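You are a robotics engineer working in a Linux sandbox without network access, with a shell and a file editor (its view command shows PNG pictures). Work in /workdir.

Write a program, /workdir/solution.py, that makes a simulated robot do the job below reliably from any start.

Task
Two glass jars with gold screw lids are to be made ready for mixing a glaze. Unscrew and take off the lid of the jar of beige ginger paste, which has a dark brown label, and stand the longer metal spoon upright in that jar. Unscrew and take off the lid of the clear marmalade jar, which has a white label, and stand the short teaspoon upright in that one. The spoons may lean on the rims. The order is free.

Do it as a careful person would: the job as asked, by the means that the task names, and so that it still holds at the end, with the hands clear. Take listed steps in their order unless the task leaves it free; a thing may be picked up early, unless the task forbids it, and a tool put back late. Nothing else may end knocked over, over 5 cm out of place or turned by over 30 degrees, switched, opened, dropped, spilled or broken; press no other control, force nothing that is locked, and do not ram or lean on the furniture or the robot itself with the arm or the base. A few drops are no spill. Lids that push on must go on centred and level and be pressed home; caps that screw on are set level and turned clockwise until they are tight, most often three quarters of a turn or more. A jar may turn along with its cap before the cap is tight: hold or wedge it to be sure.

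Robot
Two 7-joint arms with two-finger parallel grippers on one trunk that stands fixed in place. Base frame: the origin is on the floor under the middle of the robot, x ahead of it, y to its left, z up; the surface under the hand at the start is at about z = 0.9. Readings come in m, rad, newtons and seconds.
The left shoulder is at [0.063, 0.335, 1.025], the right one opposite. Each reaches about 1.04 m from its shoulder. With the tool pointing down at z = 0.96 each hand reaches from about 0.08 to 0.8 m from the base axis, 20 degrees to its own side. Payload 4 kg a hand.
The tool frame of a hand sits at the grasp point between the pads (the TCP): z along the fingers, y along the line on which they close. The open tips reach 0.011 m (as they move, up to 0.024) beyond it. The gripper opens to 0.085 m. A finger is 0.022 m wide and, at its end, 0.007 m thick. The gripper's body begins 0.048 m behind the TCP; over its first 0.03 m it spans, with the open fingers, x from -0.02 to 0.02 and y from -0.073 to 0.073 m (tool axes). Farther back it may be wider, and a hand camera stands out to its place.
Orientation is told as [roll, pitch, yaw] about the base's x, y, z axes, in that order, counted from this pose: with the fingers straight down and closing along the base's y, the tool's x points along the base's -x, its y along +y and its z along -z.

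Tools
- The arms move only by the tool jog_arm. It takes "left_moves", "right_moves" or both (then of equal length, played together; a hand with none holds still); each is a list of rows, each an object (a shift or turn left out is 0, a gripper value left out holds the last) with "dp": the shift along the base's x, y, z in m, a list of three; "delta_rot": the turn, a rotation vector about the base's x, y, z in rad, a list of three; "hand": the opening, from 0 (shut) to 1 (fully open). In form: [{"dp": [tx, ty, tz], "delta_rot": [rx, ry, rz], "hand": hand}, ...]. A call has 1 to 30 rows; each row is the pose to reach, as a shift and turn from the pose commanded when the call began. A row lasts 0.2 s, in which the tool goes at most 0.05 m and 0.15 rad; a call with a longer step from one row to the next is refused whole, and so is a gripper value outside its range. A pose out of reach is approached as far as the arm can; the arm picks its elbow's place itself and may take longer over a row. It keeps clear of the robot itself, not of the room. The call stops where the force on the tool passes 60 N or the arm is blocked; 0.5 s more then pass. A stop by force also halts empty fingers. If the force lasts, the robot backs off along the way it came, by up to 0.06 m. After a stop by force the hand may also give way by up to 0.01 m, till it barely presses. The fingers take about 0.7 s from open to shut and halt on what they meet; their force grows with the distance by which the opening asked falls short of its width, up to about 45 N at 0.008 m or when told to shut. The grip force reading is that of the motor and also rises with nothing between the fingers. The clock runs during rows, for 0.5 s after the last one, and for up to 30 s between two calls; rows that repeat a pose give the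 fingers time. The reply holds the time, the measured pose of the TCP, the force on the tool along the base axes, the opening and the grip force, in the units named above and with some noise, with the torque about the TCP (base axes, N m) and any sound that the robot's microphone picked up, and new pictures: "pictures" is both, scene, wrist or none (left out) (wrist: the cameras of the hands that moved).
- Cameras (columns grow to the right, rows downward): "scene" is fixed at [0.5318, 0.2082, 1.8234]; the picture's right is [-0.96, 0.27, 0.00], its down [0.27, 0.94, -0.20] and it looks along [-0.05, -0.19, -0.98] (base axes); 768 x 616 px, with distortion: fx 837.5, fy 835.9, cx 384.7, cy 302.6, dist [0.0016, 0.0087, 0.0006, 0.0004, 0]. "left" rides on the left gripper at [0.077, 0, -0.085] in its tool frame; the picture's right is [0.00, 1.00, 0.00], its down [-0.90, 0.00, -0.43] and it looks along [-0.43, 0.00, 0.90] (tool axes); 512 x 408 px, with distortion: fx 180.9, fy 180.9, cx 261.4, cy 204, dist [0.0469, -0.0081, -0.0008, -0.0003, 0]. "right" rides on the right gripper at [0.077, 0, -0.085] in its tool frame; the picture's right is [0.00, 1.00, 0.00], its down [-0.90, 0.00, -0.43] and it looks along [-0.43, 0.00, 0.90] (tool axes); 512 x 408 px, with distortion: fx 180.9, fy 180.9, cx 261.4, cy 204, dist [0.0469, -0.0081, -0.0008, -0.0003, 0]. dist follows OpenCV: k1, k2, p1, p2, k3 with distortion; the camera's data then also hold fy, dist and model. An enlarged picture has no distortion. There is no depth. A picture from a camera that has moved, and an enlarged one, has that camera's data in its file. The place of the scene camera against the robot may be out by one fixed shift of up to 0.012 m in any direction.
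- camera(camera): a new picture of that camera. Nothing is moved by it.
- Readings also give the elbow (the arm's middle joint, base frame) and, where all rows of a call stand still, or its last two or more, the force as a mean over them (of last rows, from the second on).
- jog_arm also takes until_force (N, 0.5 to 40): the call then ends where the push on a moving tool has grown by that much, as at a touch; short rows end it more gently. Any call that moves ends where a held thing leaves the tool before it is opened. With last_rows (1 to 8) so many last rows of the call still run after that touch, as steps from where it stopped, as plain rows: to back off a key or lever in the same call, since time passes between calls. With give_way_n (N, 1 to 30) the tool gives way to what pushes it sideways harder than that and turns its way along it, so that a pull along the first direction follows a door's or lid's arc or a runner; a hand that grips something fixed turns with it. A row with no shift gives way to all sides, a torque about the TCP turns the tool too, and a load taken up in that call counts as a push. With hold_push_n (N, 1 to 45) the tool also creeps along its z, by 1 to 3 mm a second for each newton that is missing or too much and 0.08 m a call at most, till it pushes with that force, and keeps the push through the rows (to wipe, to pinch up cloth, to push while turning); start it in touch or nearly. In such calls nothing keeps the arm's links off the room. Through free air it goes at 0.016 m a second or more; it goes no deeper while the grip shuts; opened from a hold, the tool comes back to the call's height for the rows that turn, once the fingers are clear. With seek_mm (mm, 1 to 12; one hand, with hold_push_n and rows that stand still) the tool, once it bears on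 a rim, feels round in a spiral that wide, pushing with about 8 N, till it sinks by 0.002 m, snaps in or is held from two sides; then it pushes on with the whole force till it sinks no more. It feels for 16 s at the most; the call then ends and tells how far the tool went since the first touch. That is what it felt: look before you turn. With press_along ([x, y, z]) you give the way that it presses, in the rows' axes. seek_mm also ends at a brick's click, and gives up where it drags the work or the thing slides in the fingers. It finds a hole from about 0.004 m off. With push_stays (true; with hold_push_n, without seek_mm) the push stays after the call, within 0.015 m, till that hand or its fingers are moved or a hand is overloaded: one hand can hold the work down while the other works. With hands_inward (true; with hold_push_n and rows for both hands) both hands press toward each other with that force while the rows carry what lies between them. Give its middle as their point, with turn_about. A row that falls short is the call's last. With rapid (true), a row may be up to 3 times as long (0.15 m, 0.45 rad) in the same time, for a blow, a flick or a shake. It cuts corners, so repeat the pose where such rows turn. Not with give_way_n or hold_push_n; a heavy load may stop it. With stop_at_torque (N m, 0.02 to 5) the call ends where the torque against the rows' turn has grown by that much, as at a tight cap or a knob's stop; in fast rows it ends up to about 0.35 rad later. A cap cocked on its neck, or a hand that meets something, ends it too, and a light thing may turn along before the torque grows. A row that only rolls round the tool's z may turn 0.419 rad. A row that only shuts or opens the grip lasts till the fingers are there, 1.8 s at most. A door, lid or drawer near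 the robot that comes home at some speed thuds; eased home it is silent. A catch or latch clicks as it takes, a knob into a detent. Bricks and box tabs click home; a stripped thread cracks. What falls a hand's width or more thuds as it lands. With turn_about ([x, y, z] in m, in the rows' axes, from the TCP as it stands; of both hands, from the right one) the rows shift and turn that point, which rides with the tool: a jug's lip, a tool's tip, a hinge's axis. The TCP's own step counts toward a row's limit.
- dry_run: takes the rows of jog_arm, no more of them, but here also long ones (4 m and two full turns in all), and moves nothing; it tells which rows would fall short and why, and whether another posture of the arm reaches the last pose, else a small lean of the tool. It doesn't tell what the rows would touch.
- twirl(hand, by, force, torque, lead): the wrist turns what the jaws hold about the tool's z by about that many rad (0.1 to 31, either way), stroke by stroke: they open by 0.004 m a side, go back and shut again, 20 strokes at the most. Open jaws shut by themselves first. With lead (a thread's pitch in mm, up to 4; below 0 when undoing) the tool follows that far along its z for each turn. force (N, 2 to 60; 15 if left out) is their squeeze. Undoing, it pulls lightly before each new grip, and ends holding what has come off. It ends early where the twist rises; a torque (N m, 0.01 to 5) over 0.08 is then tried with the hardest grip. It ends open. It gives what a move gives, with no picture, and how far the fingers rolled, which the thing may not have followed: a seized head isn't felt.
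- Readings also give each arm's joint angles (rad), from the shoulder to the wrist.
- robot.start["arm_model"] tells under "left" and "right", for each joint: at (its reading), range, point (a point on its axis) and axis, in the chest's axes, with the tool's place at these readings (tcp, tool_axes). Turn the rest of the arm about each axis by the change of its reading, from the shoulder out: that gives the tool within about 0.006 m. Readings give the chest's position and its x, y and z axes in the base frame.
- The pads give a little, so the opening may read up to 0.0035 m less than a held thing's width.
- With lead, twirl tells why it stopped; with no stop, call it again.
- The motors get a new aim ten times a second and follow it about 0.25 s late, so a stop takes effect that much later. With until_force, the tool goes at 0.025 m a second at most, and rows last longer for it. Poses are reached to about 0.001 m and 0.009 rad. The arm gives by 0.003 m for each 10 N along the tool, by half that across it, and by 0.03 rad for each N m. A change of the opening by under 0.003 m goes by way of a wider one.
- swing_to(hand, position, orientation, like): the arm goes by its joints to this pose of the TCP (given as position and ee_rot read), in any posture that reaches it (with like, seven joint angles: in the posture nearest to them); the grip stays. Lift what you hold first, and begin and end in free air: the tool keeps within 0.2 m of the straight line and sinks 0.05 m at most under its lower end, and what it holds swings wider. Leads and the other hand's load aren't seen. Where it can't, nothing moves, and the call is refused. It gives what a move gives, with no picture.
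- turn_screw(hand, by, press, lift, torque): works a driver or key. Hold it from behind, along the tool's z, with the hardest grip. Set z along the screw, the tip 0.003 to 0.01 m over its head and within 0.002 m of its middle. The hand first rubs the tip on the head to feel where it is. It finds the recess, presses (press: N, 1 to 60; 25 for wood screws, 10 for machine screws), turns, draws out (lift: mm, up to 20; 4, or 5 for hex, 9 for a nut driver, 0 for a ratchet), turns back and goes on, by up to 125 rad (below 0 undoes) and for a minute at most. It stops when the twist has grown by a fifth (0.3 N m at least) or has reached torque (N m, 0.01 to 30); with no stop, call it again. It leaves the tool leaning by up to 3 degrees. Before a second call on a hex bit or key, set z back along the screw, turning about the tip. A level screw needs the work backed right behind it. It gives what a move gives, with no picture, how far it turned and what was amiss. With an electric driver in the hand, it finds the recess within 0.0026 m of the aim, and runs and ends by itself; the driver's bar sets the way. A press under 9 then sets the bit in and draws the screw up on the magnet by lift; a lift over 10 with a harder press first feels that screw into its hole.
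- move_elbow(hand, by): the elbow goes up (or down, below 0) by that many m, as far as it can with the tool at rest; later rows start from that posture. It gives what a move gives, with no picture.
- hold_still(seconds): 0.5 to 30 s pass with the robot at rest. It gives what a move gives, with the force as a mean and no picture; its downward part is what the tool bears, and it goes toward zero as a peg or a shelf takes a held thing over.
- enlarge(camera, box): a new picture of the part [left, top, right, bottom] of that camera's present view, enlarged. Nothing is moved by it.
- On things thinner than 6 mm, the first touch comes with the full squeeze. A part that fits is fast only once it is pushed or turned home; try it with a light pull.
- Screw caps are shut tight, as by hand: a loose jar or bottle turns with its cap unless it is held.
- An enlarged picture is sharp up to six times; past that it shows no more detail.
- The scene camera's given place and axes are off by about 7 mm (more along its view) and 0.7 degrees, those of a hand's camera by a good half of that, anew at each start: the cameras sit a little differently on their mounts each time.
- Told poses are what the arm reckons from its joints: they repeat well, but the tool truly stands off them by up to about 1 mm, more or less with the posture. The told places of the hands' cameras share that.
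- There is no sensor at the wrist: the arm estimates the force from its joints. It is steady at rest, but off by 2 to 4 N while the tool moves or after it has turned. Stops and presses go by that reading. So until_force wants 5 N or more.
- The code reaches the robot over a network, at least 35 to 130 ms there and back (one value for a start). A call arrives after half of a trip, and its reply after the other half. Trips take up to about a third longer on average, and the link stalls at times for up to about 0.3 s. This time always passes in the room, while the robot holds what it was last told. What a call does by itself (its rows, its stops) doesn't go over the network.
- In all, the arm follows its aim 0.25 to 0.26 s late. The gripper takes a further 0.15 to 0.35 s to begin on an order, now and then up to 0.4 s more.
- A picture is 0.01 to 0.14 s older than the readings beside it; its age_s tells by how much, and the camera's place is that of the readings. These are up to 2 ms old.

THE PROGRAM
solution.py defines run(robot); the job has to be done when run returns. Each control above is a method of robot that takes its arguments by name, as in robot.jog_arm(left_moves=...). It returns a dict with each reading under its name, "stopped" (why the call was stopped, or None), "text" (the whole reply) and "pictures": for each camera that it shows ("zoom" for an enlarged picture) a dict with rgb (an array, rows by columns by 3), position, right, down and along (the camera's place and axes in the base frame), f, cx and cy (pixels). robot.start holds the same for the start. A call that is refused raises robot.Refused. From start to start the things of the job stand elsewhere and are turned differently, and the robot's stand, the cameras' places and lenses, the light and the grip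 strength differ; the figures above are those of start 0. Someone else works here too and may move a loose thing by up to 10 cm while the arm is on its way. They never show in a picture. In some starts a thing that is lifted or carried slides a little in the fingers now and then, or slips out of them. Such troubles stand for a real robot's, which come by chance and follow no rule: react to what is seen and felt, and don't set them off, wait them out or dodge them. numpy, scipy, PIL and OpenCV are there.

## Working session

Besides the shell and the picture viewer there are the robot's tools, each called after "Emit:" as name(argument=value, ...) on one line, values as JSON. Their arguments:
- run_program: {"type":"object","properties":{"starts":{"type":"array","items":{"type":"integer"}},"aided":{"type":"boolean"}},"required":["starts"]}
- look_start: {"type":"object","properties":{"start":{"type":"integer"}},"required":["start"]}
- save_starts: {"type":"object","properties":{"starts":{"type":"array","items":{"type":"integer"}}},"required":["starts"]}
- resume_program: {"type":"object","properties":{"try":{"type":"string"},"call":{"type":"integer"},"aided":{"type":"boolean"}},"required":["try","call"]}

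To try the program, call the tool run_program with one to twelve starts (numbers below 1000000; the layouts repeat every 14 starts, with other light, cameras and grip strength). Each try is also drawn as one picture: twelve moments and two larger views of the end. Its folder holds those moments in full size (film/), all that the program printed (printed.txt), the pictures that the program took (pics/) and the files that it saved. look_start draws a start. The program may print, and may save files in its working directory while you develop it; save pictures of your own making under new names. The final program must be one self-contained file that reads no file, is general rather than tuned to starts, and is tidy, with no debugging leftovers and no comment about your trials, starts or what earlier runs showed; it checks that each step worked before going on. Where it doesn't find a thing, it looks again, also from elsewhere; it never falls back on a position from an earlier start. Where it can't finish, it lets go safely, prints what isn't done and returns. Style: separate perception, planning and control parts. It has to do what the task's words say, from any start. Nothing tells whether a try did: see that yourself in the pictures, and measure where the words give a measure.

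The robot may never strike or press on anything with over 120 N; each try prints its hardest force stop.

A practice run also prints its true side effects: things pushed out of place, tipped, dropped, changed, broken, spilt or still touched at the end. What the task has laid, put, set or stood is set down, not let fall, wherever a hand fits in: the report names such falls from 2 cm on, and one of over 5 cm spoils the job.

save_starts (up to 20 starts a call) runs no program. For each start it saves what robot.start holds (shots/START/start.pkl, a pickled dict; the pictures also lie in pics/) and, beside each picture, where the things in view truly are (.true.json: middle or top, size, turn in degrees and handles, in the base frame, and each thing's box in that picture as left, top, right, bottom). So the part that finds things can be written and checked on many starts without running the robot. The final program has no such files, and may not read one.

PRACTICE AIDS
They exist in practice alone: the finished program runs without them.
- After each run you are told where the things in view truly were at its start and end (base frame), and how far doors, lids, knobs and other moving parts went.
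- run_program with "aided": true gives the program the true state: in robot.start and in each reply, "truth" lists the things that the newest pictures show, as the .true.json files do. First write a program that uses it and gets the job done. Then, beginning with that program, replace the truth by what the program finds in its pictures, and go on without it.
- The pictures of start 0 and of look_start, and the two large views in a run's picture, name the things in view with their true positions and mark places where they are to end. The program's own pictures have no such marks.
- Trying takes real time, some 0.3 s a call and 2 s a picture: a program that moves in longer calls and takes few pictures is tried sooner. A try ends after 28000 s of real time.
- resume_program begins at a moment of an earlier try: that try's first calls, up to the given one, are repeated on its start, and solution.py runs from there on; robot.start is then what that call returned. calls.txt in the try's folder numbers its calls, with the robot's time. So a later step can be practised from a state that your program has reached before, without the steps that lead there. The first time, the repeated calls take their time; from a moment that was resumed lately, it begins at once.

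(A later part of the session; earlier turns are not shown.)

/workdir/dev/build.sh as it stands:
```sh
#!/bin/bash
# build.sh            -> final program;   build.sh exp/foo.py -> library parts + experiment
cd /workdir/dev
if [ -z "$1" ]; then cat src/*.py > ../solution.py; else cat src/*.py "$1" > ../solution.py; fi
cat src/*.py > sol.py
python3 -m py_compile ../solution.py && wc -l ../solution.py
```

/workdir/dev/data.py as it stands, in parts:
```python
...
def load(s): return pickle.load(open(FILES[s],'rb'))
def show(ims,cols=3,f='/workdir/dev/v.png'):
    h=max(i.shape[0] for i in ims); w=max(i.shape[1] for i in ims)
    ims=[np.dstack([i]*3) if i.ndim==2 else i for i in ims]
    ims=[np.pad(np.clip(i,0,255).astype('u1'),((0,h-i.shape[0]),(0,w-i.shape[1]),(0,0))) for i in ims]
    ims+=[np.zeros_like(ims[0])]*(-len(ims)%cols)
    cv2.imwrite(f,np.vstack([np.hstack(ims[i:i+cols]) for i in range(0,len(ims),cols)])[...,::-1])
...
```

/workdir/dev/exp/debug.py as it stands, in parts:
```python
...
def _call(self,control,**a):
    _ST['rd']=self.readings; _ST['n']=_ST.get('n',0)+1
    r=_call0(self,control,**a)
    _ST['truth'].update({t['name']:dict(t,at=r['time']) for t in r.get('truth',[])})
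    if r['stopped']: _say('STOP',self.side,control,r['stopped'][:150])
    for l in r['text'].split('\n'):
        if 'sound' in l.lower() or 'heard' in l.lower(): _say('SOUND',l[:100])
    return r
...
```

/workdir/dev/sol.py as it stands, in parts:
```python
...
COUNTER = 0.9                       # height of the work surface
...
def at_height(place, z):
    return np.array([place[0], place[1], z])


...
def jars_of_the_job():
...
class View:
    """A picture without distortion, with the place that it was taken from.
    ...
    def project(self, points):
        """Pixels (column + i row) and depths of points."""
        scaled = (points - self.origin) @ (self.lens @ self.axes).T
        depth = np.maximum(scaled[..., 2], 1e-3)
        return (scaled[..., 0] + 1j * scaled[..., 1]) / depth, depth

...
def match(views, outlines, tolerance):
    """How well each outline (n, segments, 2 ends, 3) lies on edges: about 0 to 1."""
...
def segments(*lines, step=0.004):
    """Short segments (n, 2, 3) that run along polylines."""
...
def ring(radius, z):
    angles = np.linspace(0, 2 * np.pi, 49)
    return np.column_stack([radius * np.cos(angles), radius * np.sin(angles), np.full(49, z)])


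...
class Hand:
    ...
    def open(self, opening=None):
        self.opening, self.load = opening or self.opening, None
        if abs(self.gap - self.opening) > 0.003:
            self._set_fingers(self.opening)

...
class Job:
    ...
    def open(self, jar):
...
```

Emit:
run_program(starts=[0], aided=true)

```text
start 0: the program crashed; ended at 18 s after 6 calls; force stops 0; side effects: none; picture: runs/011_start0/film.png
truly, at the start (base frame, m): ginger paste jar middle [0.586, -0.057, 0.962], turned 157.0 degrees; spoon middle [0.495, 0.267, 0.909], turned -5.0 degrees; orange marmalade jar middle [0.376, -0.042, 0.951], turned 160.0 degrees; teaspoon middle [0.437, 0.046, 0.907], turned 2.0 degrees; batter tub lid middle [0.473, -0.385, 1.105], turned -90.0 degrees; yellow citrus reamer middle [0.574, -0.187, 1.03], turned -90.0 degrees; lid middle [0.376, -0.042, 0.999], turned 160.0 degrees; batter tub middle [0.473, -0.385, 1.003], turned -90.0 degrees; juicer cup middle [0.566, -0.187, 0.961], turned -90.0 degrees; gold jar lid middle [0.586, -0.057, 1.022], turned 157.0 degrees; steel milk jug middle [0.669, -0.236, 0.947], turned -150.0 degrees; hand soap pump middle [0.725, -0.036, 1.091], slid to -0.0 (shut 0.0, open 0.012); front lid clip middle [0.788, -0.116, 1.1], turned to 0.0 degrees (shut 0.0, open 110.0); spare tub lid middle [0.627, -0.559, 1.107], turned -90.0 degrees; hand soap bottle middle [0.733, -0.04, 0.986], turned -65.0 degrees; spare tub middle [0.627, -0.562, 1.004], turned -90.0 degrees
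truly, at the end (base frame, m): ginger paste jar middle [0.586, -0.057, 0.962], turned 157.0 degrees; spoon middle [0.495, 0.267, 0.909], turned -5.0 degrees; ginger jar top [0.586, -0.057, 0.905], turned 157.0 degrees; orange marmalade jar middle [0.376, -0.042, 0.951], turned 160.0 degrees; teaspoon middle [0.437, 0.046, 0.907], turned 2.0 degrees; jam jar top [0.376, -0.042, 0.904], turned 160.0 degrees; batter tub lid middle [0.473, -0.385, 1.105], turned -90.0 degrees; batter tub middle [0.473, -0.385, 1.003], turned -90.0 degrees; yellow citrus reamer middle [0.574, -0.187, 1.03], turned -90.0 degrees; spare tub lid middle [0.627, -0.559, 1.107], turned -90.0 degrees; lid middle [0.376, -0.042, 0.999], turned 160.0 degrees; juicer cup middle [0.566, -0.187, 0.961], turned -90.0 degrees; spare tub middle [0.627, -0.562, 1.004], turned -90.0 degrees; gold jar lid middle [0.586, -0.057, 1.022], turned 157.0 degrees
truly, parts that move: hand soap pump slides from 0 (shut) to 12 (open) mm: -0 at the start, -0 to -0 on the way, -0 at the end; front lid clip turns from 0 (shut) to 110 (open) degrees: 0 at the start, 0 to 0 on the way, 0 at the end
Traceback (most recent call last):
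  File "solution.py", line 1771, in run
    try: _run(robot)
         ~~~~^^^^^^^
  File "solution.py", line 1698, in run
    undone = Job(robot).do()
  File "solution.py", line 1517, in do
    self.lookout.survey()
    ~~~~~~~~~~~~~~~~~~~^^
  File "solution.py", line 1753, in g
    return f(self,*a,**k)
  File "solution.py", line 1378, in survey
    from_above, from_ahead = zip(*(self._views_of(hand, offset) for hand in hands))
                             ~~~^^^^^^^^^^^^^^^^^^^^^^^^^^^^^^^^^^^^^^^^^^^^^^^^^^^
  File "solution.py", line 1378, in <genexpr>
    from_above, from_ahead = zip(*(self._views_of(hand, offset) for hand in hands))
                                   ~~~~~~~~~~~~~~^^^^^^^^^^^^^^
  File "solution.py", line 1399, in _views_of
    groups[-1].append(self.body.shot(hand))
                      ~~~~~~~~~~~~~~^^^^^^
  File "solution.py", line 1340, in shot
    picture = hand.picture(point, size)
  File "solution.py", line 1277, in picture
    return self._call("camera", camera=self.side)["pictures"][self.side]
           ~~~~~~~~~~^^^^^^^^^^^^^^^^^^^^^^^^^^^^
  File "solution.py", line 1712, in _call
    _ST['truth'].update({t['name']:dict(t,at=r['time']) for t in r.get('truth',[])})
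                                             ~^^^^^^^^
KeyError: 'time'
```

```bash
cd /workdir; cat runs/011_start0/log.txt | cut -c1-170
```

```text
16s #3 > survey 
18s #6 end; real 12
```

```bash
cd /workdir/dev; sed -i "s/dict(t,at=r\['time'\])/dict(t,at=self.readings['time'])/; s/if r\['stopped'\]:/if r.get('stopped'):/" exp/debug.py; ./build.sh exp/debug.py
```

```text
1773 ../solution.py
```

Emit:
run_program(starts=[0], aided=true)

```text
start 0: the program ran to its end; ended at 2485 s after 1577 calls; force stops 0; side effects: soap tipped; soap was pushed out of place; picture: runs/012_start0/film.png
truly, at the start (base frame, m): ginger paste jar middle [0.586, -0.057, 0.962], turned 157.0 degrees; spoon middle [0.495, 0.267, 0.909], turned -5.0 degrees; orange marmalade jar middle [0.376, -0.042, 0.951], turned 160.0 degrees; teaspoon middle [0.437, 0.046, 0.907], turned 2.0 degrees; batter tub lid middle [0.473, -0.385, 1.105], turned -90.0 degrees; yellow citrus reamer middle [0.574, -0.187, 1.03], turned -90.0 degrees; lid middle [0.376, -0.042, 0.999], turned 160.0 degrees; batter tub middle [0.473, -0.385, 1.003], turned -90.0 degrees; juicer cup middle [0.566, -0.187, 0.961], turned -90.0 degrees; gold jar lid middle [0.586, -0.057, 1.022], turned 157.0 degrees; steel milk jug middle [0.669, -0.236, 0.947], turned -150.0 degrees; hand soap pump middle [0.725, -0.036, 1.091], slid to -0.0 (shut 0.0, open 0.012); front lid clip middle [0.788, -0.116, 1.1], turned to 0.0 degrees (shut 0.0, open 110.0); spare tub lid middle [0.627, -0.559, 1.107], turned -90.0 degrees; hand soap bottle middle [0.733, -0.04, 0.986], turned -65.0 degrees; spare tub middle [0.627, -0.562, 1.004], turned -90.0 degrees
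truly, at the end (base frame, m): ginger paste jar middle [0.588, -0.054, 0.962], turned 157.0 degrees; spoon middle [0.601, -0.055, 0.993], turned 154.0 degrees; ginger jar top [0.588, -0.054, 0.905], turned 157.0 degrees; orange marmalade jar middle [0.384, -0.066, 0.951], turned -153.0 degrees; teaspoon middle [0.437, 0.046, 0.907], turned 2.0 degrees; batter tub lid middle [0.473, -0.385, 1.105], turned -90.0 degrees; batter tub middle [0.473, -0.385, 1.003], turned -90.0 degrees; yellow citrus reamer middle [0.574, -0.187, 1.03], turned -90.0 degrees; spare tub lid middle [0.627, -0.559, 1.107], turned -90.0 degrees; juicer cup middle [0.566, -0.187, 0.961], turned -90.0 degrees; lid middle [0.422, 0.139, 0.907], turned 88.0 degrees; spare tub middle [0.627, -0.562, 1.004], turned -90.0 degrees
truly, parts that move: hand soap pump slides from 0 (shut) to 12 (open) mm: -0 at the start, -0 to -0 on the way, -0 at the end; front lid clip turns from 0 (shut) to 110 (open) degrees: 0 at the start, 0 to 0 on the way, 0 at the end; right wall cupboard door turns from 0 (shut) to 108 (open) degrees: 0 at the start, 0 to 0 on the way, 0 at the end; left lid clip turns from 0 (shut) to 110 (open) degrees: 0 at the start, 0 to 0 on the way, 0 at the end; right lid clip turns from 0 (shut) to 110 (open) degrees: 0 at the start, 0 to 0 on the way, 0 at the end
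setback: the left hand fell short: out of reach
setback: the right hand did not get hold of the lid (gap 0.0552)
setback: the right hand did not get hold of the lid (gap 0.0543)
the ginger paste jar is open
setback: the ginger paste jar has been moved
setback: the ginger paste jar has been moved
setback: the ginger paste jar has been moved
setback: the right hand did not get hold of the lid (gap 0.0543)
setback: the right hand did not get hold of the lid (gap 0.0552)
setback: the right hand did not get hold of the lid (gap 0.0549)
setback: swing_to was refused: it found no way there; nothing moved
setback: the long spoon met something on its way into the ginger paste jar
setback: the ginger paste jar has been moved
setback: the right hand did not get hold of the lid (gap 0.0543)
setback: the right hand did not get hold of the lid (gap 0.0555)
setback: the right hand did not get hold of the lid (gap 0.0540)
setback: the ginger paste jar has been moved
setback: the ginger paste jar has been moved
the long spoon stands in the ginger paste jar
not done: the lid of the marmalade jar is not off; the teaspoon does not stand in the marmalade jar
```

```bash
cd /workdir; cat runs/012_start0/log.txt | cut -c1-170 | head -150
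```

```text
16s #3 > survey 
73s #65 jar ging closed 26 score 0.60 shift [0.3 1. ] err [-1.7 -0. ]
73s #65 jar marm closed 26 score 0.64 shift [-1.3 -0.4] err [-1.3 -0.4]
106s #68 spoon long lying 1 score 0.73 turn 1.2 err [ 1.  1. -0.] -> [ 1.  3. -0.]
114s #71 spoon teas lying 1 score 0.73 turn 1.9 err [ 1. -0. -0.] -> [ 2.  2. -0.]
119s #73 > open 
119s #73 > begin left [0.418 0.032 0.993] dir 60 tilt 68 cost 1.7
131s #77 jar marm closed 1 score 0.66 shift [0.4 0.4] err [-0.9 -0. ]
133s #79 jar marm closed 1 score 0.63 shift [ 0.4 -0.3] err [-0.5 -0.3]
134s #81 jar marm closed 1 score 0.79 shift [-0.1 -1.4] err [-0.6 -1.7]
138s #83 shut left 0.0705 F [ 0.8  0.6 -0.6]
138s #83 > begin right [ 0.359 -0.051  1.077] dir -150 tilt 15 cost 2.0
143s #87 jar marm closed 1 score 1.13 shift [2.2 1.2] err [ 1.1 -0.3]
149s #89 shut right 0.0603 F [-0.5  2.1  2.2]
153s #93 STOP right jog_arm stopped in row 1 (right hand): the force on the tool changed by as much as was asked; the commanded pose now lies on the row's line, as far al
161s #99 shut right 0.0612 F [0.2 0.8 0.6]
166s #103 STOP right jog_arm stopped in row 1 (right hand): the force on the tool changed by as much as was asked; the commanded pose now lies on the row's line, as far a
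173s #109 shut right 0.0609 F [-0.8 -4.5  3.2]
178s #113 STOP right jog_arm stopped in row 2 (right hand): the force on the tool changed by as much as was asked; the commanded pose now lies on the row's line, as far a
185s #119 shut right 0.0603 F [ 1.5 -4.3  5.5]
190s #123 STOP right jog_arm stopped in row 2 (right hand): the force on the tool changed by as much as was asked; the commanded pose now lies on the row's line, as far a
198s #129 shut right 0.0609 F [-3.2 -5.5 10. ]
208s #135 SETBACK the left hand fell short: out of reach
208s #135 > clear_hands 
216s #137 > put_down 
216s #137 > begin right [0.42  0.13  0.972] dir -105 tilt 15 cost 1.5
232s #145 > survey 
285s #207 jar ging closed 26 score 0.61 shift [0.1 0.6] err [-1.9 -0.4]
285s #207 jar marm closed 26 score 0.44 shift [-0.6  1. ] err [-1.6  2. ]
318s #210 spoon long lying 1 score 0.72 turn 1.2 err [ 1.  1. -0.] -> [ 3.  3. -0.]
326s #213 spoon teas lying 1 score 0.73 turn 2.1 err [ 1. -0. -0.] -> [ 2.  3. -0.]
331s #215 > open 
331s #215 > begin left [0.39  0.038 0.993] dir 75 tilt 68 cost 1.8
343s #219 jar marm closed 1 score 0.53 shift [4.3 4.1] err [2.7 6. ]
344s #221 jar marm closed 1 score 0.41 shift [ 4.2 -2.8] err [6.9 3.2]
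346s #223 jar marm closed 1 score 0.62 shift [-0.5  3.3] err [6.5 6.6]
350s #225 shut left 0.0711 F [ 0.  -0.3  0.8]
350s #225 > begin right [ 0.355 -0.058  1.077] dir -135 tilt 15 cost 1.9
355s #229 jar marm closed 1 score 1.05 shift [ 0.8 -6.9] err [3.5 1.6]
360s #231 shut right 0.0552 F [-0.5  1.2 -0.1]
360s #231 SETBACK the right hand did not get hold of the lid (gap 0.0552)
360s #231 > clear_hands 
380s #238 > survey 
437s #300 jar ging closed 26 score 0.63 shift [-0.1  0.2] err [-2.1 -0.8]
437s #300 jar marm closed 26 score 0.45 shift [-1.  1.] err [-1.  1.]
470s #303 spoon long lying 1 score 0.75 turn 1.1 err [ 1.  1. -0.] -> [ 1.  3. -0.]
478s #307 spoon teas lying 1 score 0.18 turn 10.9 err [576.  -6.  -0.] -> [553. -89.  -0.]
485s #312 spoon teas lying 1 score 0.72 turn 1.9 err [ 1. -0. -0.] -> [ 2.  2. -0.]
490s #314 > open 
490s #314 > begin left [0.395 0.034 0.993] dir 75 tilt 68 cost 2.0
501s #318 jar marm closed 1 score 0.51 shift [5.8 5.5] err [4.8 6.4]
503s #320 jar marm closed 1 score 0.41 shift [ 1.6 -2.9] err [6.4 3.5]
505s #322 jar marm closed 1 score 0.64 shift [1.7 4.8] err [8.1 8.3]
508s #324 shut left 0.0705 F [-0.7 -0.4 -0.6]
508s #324 > begin right [ 0.36  -0.062  1.077] dir -135 tilt 15 cost 2.1
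512s #327 jar marm closed 1 score 1.06 shift [-0.1 -8.2] err [3.1 3. ]
518s #329 shut right 0.0543 F [-1.8 -1.2 -1.5]
518s #329 SETBACK the right hand did not get hold of the lid (gap 0.0543)
518s #329 > clear_hands 
537s #336 > survey 
591s #398 jar ging closed 26 score 0.63 shift [-0.3  0.3] err [-2.3 -0.7]
591s #398 jar marm closed 26 score 0.41 shift [ 0.8 -1.4] err [-0.2 -0.4]
624s #401 spoon long lying 1 score 0.73 turn 1.2 err [ 1.  1. -0.] -> [ 3.  3. -0.]
631s #404 spoon teas lying 1 score 0.71 turn 2.2 err [ 1. -0. -0.] -> [ 2.  2. -0.]
636s #406 > open 
636s #406 > begin left [0.606 0.027 0.98 ] dir 75 tilt 76 cost 1.4
646s #410 jar ging closed 1 score 0.71 shift [1.8 0.5] err [-0.5 -0.2]
648s #412 jar ging closed 1 score 0.67 shift [ 0.  -0.4] err [-0.5 -0.6]
650s #414 jar ging closed 1 score 0.73 shift [0.  0.2] err [-0.5 -0.4]
653s #416 shut left 0.0741 F [ 0.2 -1.5 -0.1]
653s #416 > begin right [ 0.553 -0.075  1.094] dir -150 tilt 30 cost 2.8
657s #419 jar ging closed 1 score 0.85 shift [-0.4 -0.1] err [-0.4 -0.7]
662s #421 shut right 0.0687 F [0.6 0.1 2.8]
667s #425 STOP right jog_arm stopped in row 1 (right hand): the force on the tool changed by as much as was asked; the commanded pose now lies on the row's line, as far a
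675s #431 shut right 0.0687 F [ 3.6 -1.2 -0.7]
693s #439 > put_down 
693s #439 > begin right [0.66 0.13 0.97] dir -105 tilt 30 cost 1.6
710s #447 > pick 
712s #448 > begin left [0.471 0.266 1.015] dir 175 tilt 15 cost 0.7
716s #451 spoon long lying 1 score 0.79 turn 0.1 err [ 3.  3. -0.] -> [ 1.  1. -0.]
718s #453 spoon long lying 1 score 0.74 turn 0.1 err [ 1.  1. -0.] -> [ 1.  1. -0.]
720s #455 spoon long lying 1 score 0.76 turn 0.3 err [ 1.  1. -0.] -> [ 1.  0. -0.]
723s #457 shut left 0.0072 F [-0.1 -0.8 -0.9]
724s #458 > hand_over 
724s #458 > begin left [0.594 0.28  1.018] dir 120 tilt 55 cost 2.3
734s #462 > begin right [0.577 0.19  1.132] dir -134 tilt 53 cost 0.7
741s #467 spoon long held 2 score 0.39 turn 0.0 err [0. 0. 0.] -> [-0.  0. -1.]
743s #470 spoon long held 2 score 0.43 turn 2.2 err [0. 0. 0.] -> [-3.  0. -5.]
747s #472 shut right 0.0036 F [-0.6  3.1  1.4]
756s #476 > lower_into 
756s #476 > begin right [ 0.585 -0.068  1.233] dir -150 tilt 50 cost 0.8
763s #480 > begin left [0.541 0.109 1.051] dir 105 tilt 65 cost -0.3
771s #484 jar ging open 1 score 0.33 shift [ 1.5 -8.4] err [ 1.2 -7.1]
771s #485 spoon long held 1 score 0.55 turn 4.8 err [-4. -1.  3.] -> [3. 5. 3.]
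773s #487 jar ging open 1 score 0.30 shift [  1.3 -21. ] err [  2.5 -28.1]
773s #487 SETBACK the ginger paste jar has been moved
773s #487 > clear_hands 
785s #491 > survey 
813s #522 jar ging open 13 score 0.37 shift [-0.2  1. ] err [-10.2  10. ]
813s #522 jar marm closed 13 score 0.51 shift [0.6 0.9] err [-2.4  3.9]
813s #522 > lower_into 
813s #522 > begin right [ 0.564 -0.066  1.226] dir -150 tilt 55 cost 0.6
820s #525 > begin left [0.531 0.118 1.051] dir 105 tilt 65 cost -0.6
828s #529 jar ging open 1 score 0.34 shift [ 11.2 -16.8] err [ 1.1 -6.8]
828s #529 SETBACK the ginger paste jar has been moved
828s #529 > clear_hands 
841s #533 > survey 
869s #564 jar ging open 13 score 0.35 shift [-0.5  1.1] err [-10.5  14.1]
869s #564 jar marm closed 13 score 0.47 shift [-1.   1.3] err [-2.   4.3]
869s #564 > lower_into 
869s #564 > begin right [ 0.564 -0.062  1.226] dir -150 tilt 55 cost 0.7
876s #567 > begin left [0.575 0.128 1.051] dir 90 tilt 65 cost -0.4
884s #571 jar ging open 1 score 0.39 shift [ 7.8 20.9] err [-2.7 35. ]
884s #571 SETBACK the ginger paste jar has been moved
884s #571 > clear_hands 
892s #573 > put_down 
892s #573 > begin right [0.601 0.237 1.026] dir -148 tilt 75 cost 2.6
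915s #583 > survey 
972s #646 jar ging open 26 score 0.27 shift [0.9 0.5] err [144.9  17.5]
972s #646 jar marm closed 26 score 0.41 shift [0.4 0.1] err [-0.6  1.1]
1004s #649 spoon long lying 1 score 0.69 turn 2.3 err [ 0. -3. -0.] -> [ 5. -3. -0.]
1014s #653 spoon teas lying 1 score 0.73 turn 2.0 err [ 1. -0. -0.] -> [ 1.  3. -0.]
1018s #655 > open 
1018s #655 > begin left [0.401 0.031 0.993] dir 75 tilt 68 cost 1.9
1030s #659 jar marm closed 1 score 0.51 shift [-0.8 -2.5] err [-1.4 -1.4]
1032s #661 jar marm closed 1 score 0.49 shift [-0.4 -0.4] err [-1.8 -1.8]
1034s #663 jar marm closed 1 score 0.62 shift [2.9 9.4] err [1.1 7.6]
1038s #665 shut left 0.0708 F [ 0.5 -0.7  1.3]
1038s #665 > begin right [ 0.366 -0.065  1.077] dir -135 tilt 15 cost 2.4
1041s #668 jar marm closed 1 score 1.08 shift [ 2.  -5.3] err [3.9 2.4]
1046s #670 shut right 0.0543 F [1.5 2.4 0.5]
1046s #670 SETBACK the right hand did not get hold of the lid (gap 0.0543)
1046s #670 > clear_hands 
1066s #677 > survey 
1124s #739 jar ging open 26 score 0.23 shift [ 0.6 -1.1] err [ -27.4 -124.1]
1124s #739 jar marm closed 26 score 0.44 shift [ 0.  -0.6] err [0.  0.4]
1156s #742 spoon long lying 1 score 0.70 turn 1.1 err [ 0. -3. -0.] -> [ 4.  1. -0.]
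1166s #746 spoon teas lying 1 score 0.22 turn 17.2 err [577.  -4.  -0.] -> [ 535. -148.   -0.]
1172s #751 spoon teas lying 1 score 0.75 turn 2.0 err [ 1. -0. -0.] -> [ 2.  3. -0.]
1177s #753 > open 
1177s #753 > begin left [0.421 0.022 0.993] dir 60 tilt 68 cost 2.1
1189s #757 jar marm closed 1 score 0.53 shift [4.8 4.1] err [4.8 4.4]
1191s #759 jar marm closed 1 score 0.42 shift [ 2.  -0.7] err [6.8 3.8]
1193s #761 jar marm closed 1 score 0.65 shift [3.7 1. ] err [10.5  4.8]
1196s #763 shut left 0.0717 F [-0.3 -0.9 -0.5]
1196s #763 > begin right [ 0.362 -0.062  1.077] dir -150 tilt 15 cost 2.1
1201s #767 jar marm closed 1 score 1.03 shift [-1.9 -8.3] err [3.5 1.5]
1207s #769 shut right 0.0552 F [-1.3  2.9 -0.7]
1207s #769 SETBACK the right hand did not get hold of the lid (gap 0.0552)
1207s #769 > clear_hands 
```

```bash
cd /workdir
sed -n 128,140p runs/012_start0/calls.txt | cut -c1-260; cat > dev/lg.py <<'E'
from data import *
import sol
from sol import *
def log(run): return pickle.load(open(f'/workdir/runs/{run}/log.pkl','rb'))['log']
def mk(ds):
    out=[]
    for d in ds:
        v=View.__new__(View); v.__dict__.update(d); v.sight=v.sight.astype('f4'); v._edges={}; out.append(v)
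    return out
TN={'marmalade jar':'orange marmalade jar','ginger paste jar':'ginger paste jar','teaspoon':'teaspoon','long spoon':'spoon'}
def tplace(e): return at_height(e['truth'][TN[e['name']]]['centre'],COUNTER)
def draw(im,v,pts,col=(255,0,0),k=1):
    px,d=v.project(pts.reshape(-1,3))
    for p in px:
        if abs(p)<5000: cv2.circle(im,(int(round(p.real*k)),int(round(p.imag*k))),1,col,-1)
E
cd dev; python3 - <<'E'
from lg import *
L=log('012_start0'); J={j.name:j for j in jars_of_the_job()}
E=[e for e in L if e['kind']=='jar' and len(e['views'])==1]
ims=[]
for t in (343,346,355,771,884,657):
    e=min(E,key=lambda e:abs(e['time']-t)); v=mk(e['views'])[0]; im=v.rgb.copy(); j=J[e['name']]
    draw(im,v,tplace(e)+ring(j.rim_radius,j.rim)[::2]); cv2.putText(im,str(t),(5,20),0,.7,(255,0,0),2); ims.append(im)
show(ims,3)
E
```

```text
128 196.0 s jog_arm
129 197.8 s jog_arm
130 199.0 s jog_arm
131 200.1 s jog_arm
132 201.2 s jog_arm
133 203.2 s jog_arm
134 204.3 s jog_arm
135 207.5 s jog_arm
136 211.6 s swing_to
137 215.6 s swing_to
138 217.1 s swing_to
139 219.3 s swing_to
140 220.0 s jog_arm
```

View /workdir/dev/v.png

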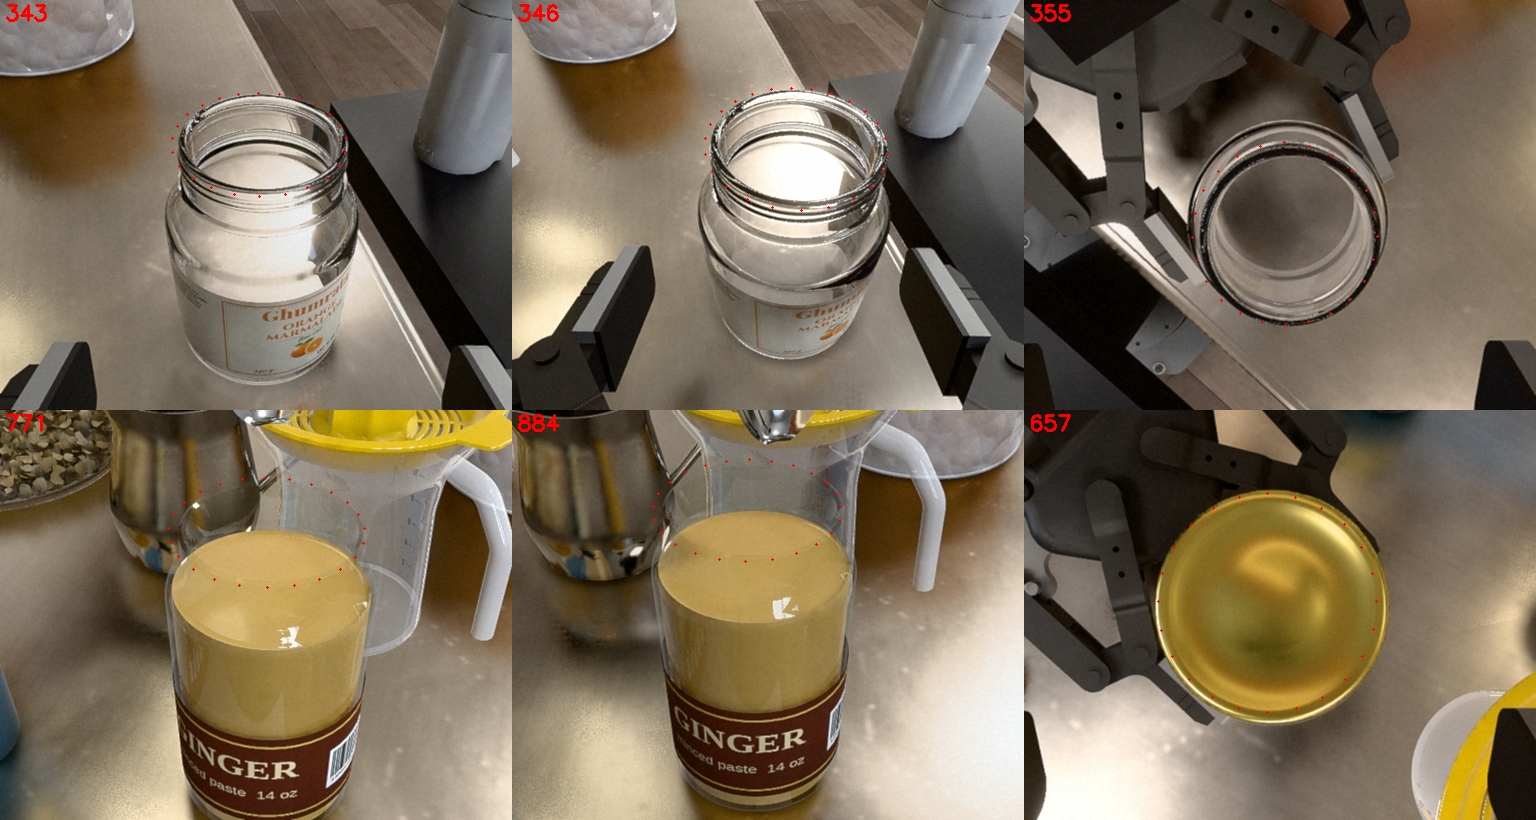

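```bash
cd /workdir/dev; python3 - <<'E'
from lg import *
L=log('012_start0'); J={j.name:j for j in jars_of_the_job()}
R=np.arange(.02,.0425,.0005); Z=np.arange(0,.135,.001); ims=[]
for name,tmin in(('marmalade jar',250),('ginger paste jar',750)):
  for multi in (False,True):
    E=[e for e in L if e['kind']=='jar' and e['name']==name and e['time']>tmin and (len(e['views'])>1)==multi][:(3 if multi else 14)]
    M=0
    for e in E:
        V=mk(e['views']); O=np.array([segments(tplace(e)+ring(r,z),step=2*np.pi*r/48.5) for z in Z for r in R])
        M=M+match(V,O,.0007).reshape(len(Z),len(R))/len(E)
    pk=np.argwhere((M==ndimage.maximum_filter(M,5))&(M>.2)); pk=sorted(pk,key=lambda p:-M[tuple(p)])[:7]
    print(name,multi,len(E),[(round(R[b],4),round(Z[a],3),round(M[a,b],2)) for a,b in pk].__repr__().replace('np.float64',''))
    ims.append(cv2.applyColorMap(cv2.resize(np.clip(M[::-1]*400,0,255).astype('u1'),None,fx=4,fy=4,interpolation=0),cv2.COLORMAP_JET)[...,::-1])
show(ims,4)
E
cd ..; ls runs/012_start0; grep -n "in row\|STOP" runs/012_start0/log.txt | cut -c1-200 | sed -n 1,12p; grep -v " jar \| spoon " runs/012_start0/log.txt | sed -n '/swing_to was refused/,+14p' | cut -c1-200;  grep -B6 "swing_to was refused" runs/012_start0/log.txt | cut -c1-200; tail -22 runs/012_start0/log.txt | cut -c1-200
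```

```text
marmalade jar False 14 [((0.026), (0.102), (0.81)), ((0.024), (0.1), (0.77)), ((0.0265), (0.097), (0.76)), ((0.0345), (0.075), (0.64)), ((0.0275), (0.087), (0.64)), ((0.023), (0.092), (0.63)), ((0.0345), (0.071), (0.61))]
marmalade jar True 3 [((0.028), (0.102), (0.56)), ((0.035), (0.075), (0.46)), ((0.024), (0.091), (0.45)), ((0.036), (0.011), (0.27))]
ginger paste jar False 11 [((0.0345), (0.103), (0.43)), ((0.036), (0.057), (0.32)), ((0.036), (0.013), (0.29)), ((0.039), (0.061), (0.26)), ((0.039), (0.02), (0.25))]
ginger paste jar True 3 [((0.034), (0.103), (0.53)), ((0.0375), (0.063), (0.3)), ((0.0365), (0.016), (0.25)), ((0.035), (0.042), (0.24))]
calls.txt
film
film.png
log.pkl
log.txt
pics
printed.txt
solution.py
15:153s #93 STOP right jog_arm stopped in row 1 (right hand): the force on the tool changed by as much as was asked; the commanded pose now lies on the row's line, as far along as t
17:166s #103 STOP right jog_arm stopped in row 1 (right hand): the force on the tool changed by as much as was asked; the commanded pose now lies on the row's line, as far along as t
19:178s #113 STOP right jog_arm stopped in row 2 (right hand): the force on the tool changed by as much as was asked; the commanded pose now lies on the row's line, as far along as t
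21:190s #123 STOP right jog_arm stopped in row 2 (right hand): the force on the tool changed by as much as was asked; the commanded pose now lies on the row's line, as far along as t
74:667s #425 STOP right jog_arm stopped in row 1 (right hand): the force on the tool changed by as much as was asked; the commanded pose now lies on the row's line, as far along as t
198:1601s #1020 STOP right jog_arm stopped in row 2 (right hand): the force on the tool changed by as much as was asked; the commanded pose now lies on the row's line, as far along as t
1532s #972 SETBACK swing_to was refused: it found no way there; nothing moved
1532s #972 > clear_hands 
1546s #975 > survey 
1577s #1007 > lower_into 
1577s #1007 > begin right [ 0.576 -0.056  1.233] dir -135 tilt 50 cost 1.0
1589s #1010 > begin left [0.531 0.117 1.096] dir 105 tilt 50 cost -0.2
1601s #1020 STOP right jog_arm stopped in row 2 (right hand): the force on the tool changed by as much as was asked; the commanded pose now lies on the row's line, as far along as t
1603s #1021 > clear_hands 
1618s #1025 > survey 
1646s #1056 > lower_into 
1646s #1056 > begin right [ 0.658 -0.212  1.239] dir -180 tilt 50 cost 0.9
1658s #1059 > begin left [ 0.66  -0.03   1.051] dir 90 tilt 65 cost 0.7
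1665s #1063 > clear_hands 
1672s #1065 > put_down 
1672s #1065 > begin right [0.578 0.225 1.031] dir -143 tilt 74 cost 3.2
1504s #957 > begin right [0.724 0.144 1.146] dir -117 tilt 66 cost 1.6
1514s #962 spoon long held 2 score 0.47 turn 1.1 err [0. 1. 1.] -> [ 2.  1. -2.]
1516s #965 spoon long held 2 score 0.44 turn 1.6 err [ 2.  1. -2.] -> [ 6.  1. -2.]
1520s #967 shut right 0.0033 F [0.5 1.7 1.7]
1532s #971 > lower_into 
1532s #971 > begin right [ 0.728 -0.052  1.233] dir -165 tilt 50 cost 1.8
1532s #972 SETBACK swing_to was refused: it found no way there; nothing moved
2374s #1505 jar ging open 13 score 0.38 shift [-0.6 -1. ] err [  75.4 -144. ]
2374s #1505 jar marm closed 13 score 0.44 shift [-0.6  1.4] err [-2.6  3.4]
2374s #1505 > lower_into 
2374s #1505 > begin right [ 0.655 -0.21   1.235] dir 165 tilt 35 cost 1.3
2385s #1508 > begin left [ 0.661 -0.03   1.051] dir 90 tilt 65 cost 0.7
2393s #1513 jar ging open 1 score 0.42 shift [18.4 21.3] err [  93.8 -122.7]
2393s #1513 SETBACK the ginger paste jar has been moved
2393s #1513 > clear_hands 
2409s #1517 > survey 
2434s #1548 jar ging open 13 score 0.36 shift [-0.2  1.6] err [-10.2  10.6]
2434s #1548 jar marm closed 13 score 0.48 shift [-0.3  1.2] err [-2.3  3.2]
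2434s #1548 > lower_into 
2434s #1548 > begin right [ 0.581 -0.057  1.235] dir -120 tilt 35 cost 1.5
2445s #1551 > begin left [0.532 0.114 1.096] dir 105 tilt 50 cost -0.0
2452s #1555 jar ging open 1 score 0.53 shift [5.8 9. ] err [-4.4 19.6]
2452s #1556 spoon long held 1 score 0.61 turn 5.3 err [ 1. -0.  2.] -> [ 2. -1.  2.]
2454s #1558 jar ging open 1 score 0.54 shift [0.1 0. ] err [-4.4 19.7]
2454s #1559 spoon long held 1 score 0.63 turn 1.5 err [ 3. -1.  2.] -> [ 3. -1.  2.]
2474s #1564 > begin left [0.532 0.114 1.096] dir 105 tilt 50 cost -0.0
2485s #1577 handle True 51936 ([0.601, -0.055, 0.993], 71, [0.9, 1.087])
2485s #1577 > clear_hands 
2485s #1577 end; real 3840
```

```bash
cd /workdir && ls dev dev/src dev/exp && wc -l dev/src/*.py && cat dev/build.sh
```

```text
dev:
__pycache__
build.sh
cloud.log
cloud1.pkl
cloud10.pkl
cloud11.pkl
cloud12.pkl
cloud13.pkl
cloud14.pkl
cloud16.pkl
cloud17.pkl
cloud18.pkl
cloud5.pkl
cloud6.pkl
cloud7.pkl
cloud8.pkl
cloud9.pkl
data.py
exp
found1.pkl
found10.pkl
found11.pkl
found12.pkl
found13.pkl
found14.pkl
found16.pkl
found17.pkl
found18.pkl
found5.pkl
found6.pkl
found7.pkl
found8.pkl
found9.pkl
lg.py
lib0.py
m0.png
m1.png
m2.png
m3.png
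mont.py
mount.pkl
mount_ba.pkl
p1.log
p2.log
pts.pkl
sol.py
src
stereo0.py
t_ba.py
t_cloud.py
t_find.py
t_mount.py
t_over.py
t_plan.py
t_scan.py
t_scene.py
v.png
w.png

dev/exp:
collect.py
debug.py
handover.py
slip.py

dev/src:
00_head.py
05_things.py
10_perception.py
11_stereo.py
12_search.py
14_scene.py
20_arm.py
22_planner.py
24_plans.py
30_hand.py
32_body.py
40_looking.py
42_job.py
  127 dev/src/00_head.py
   89 dev/src/05_things.py
  165 dev/src/10_perception.py
   68 dev/src/11_stereo.py
  152 dev/src/12_search.py
   93 dev/src/14_scene.py
   85 dev/src/20_arm.py
  141 dev/src/22_planner.py
  216 dev/src/24_plans.py
  141 dev/src/30_hand.py
   77 dev/src/32_body.py
  141 dev/src/40_looking.py
  204 dev/src/42_job.py
 1699 total
#!/bin/bash
# build.sh            -> final program;   build.sh exp/foo.py -> library parts + experiment
cd /workdir/dev
if [ -z "$1" ]; then cat src/*.py > ../solution.py; else cat src/*.py "$1" > ../solution.py; fi
cat src/*.py > sol.py
python3 -m py_compile ../solution.py && wc -l ../solution.py
```

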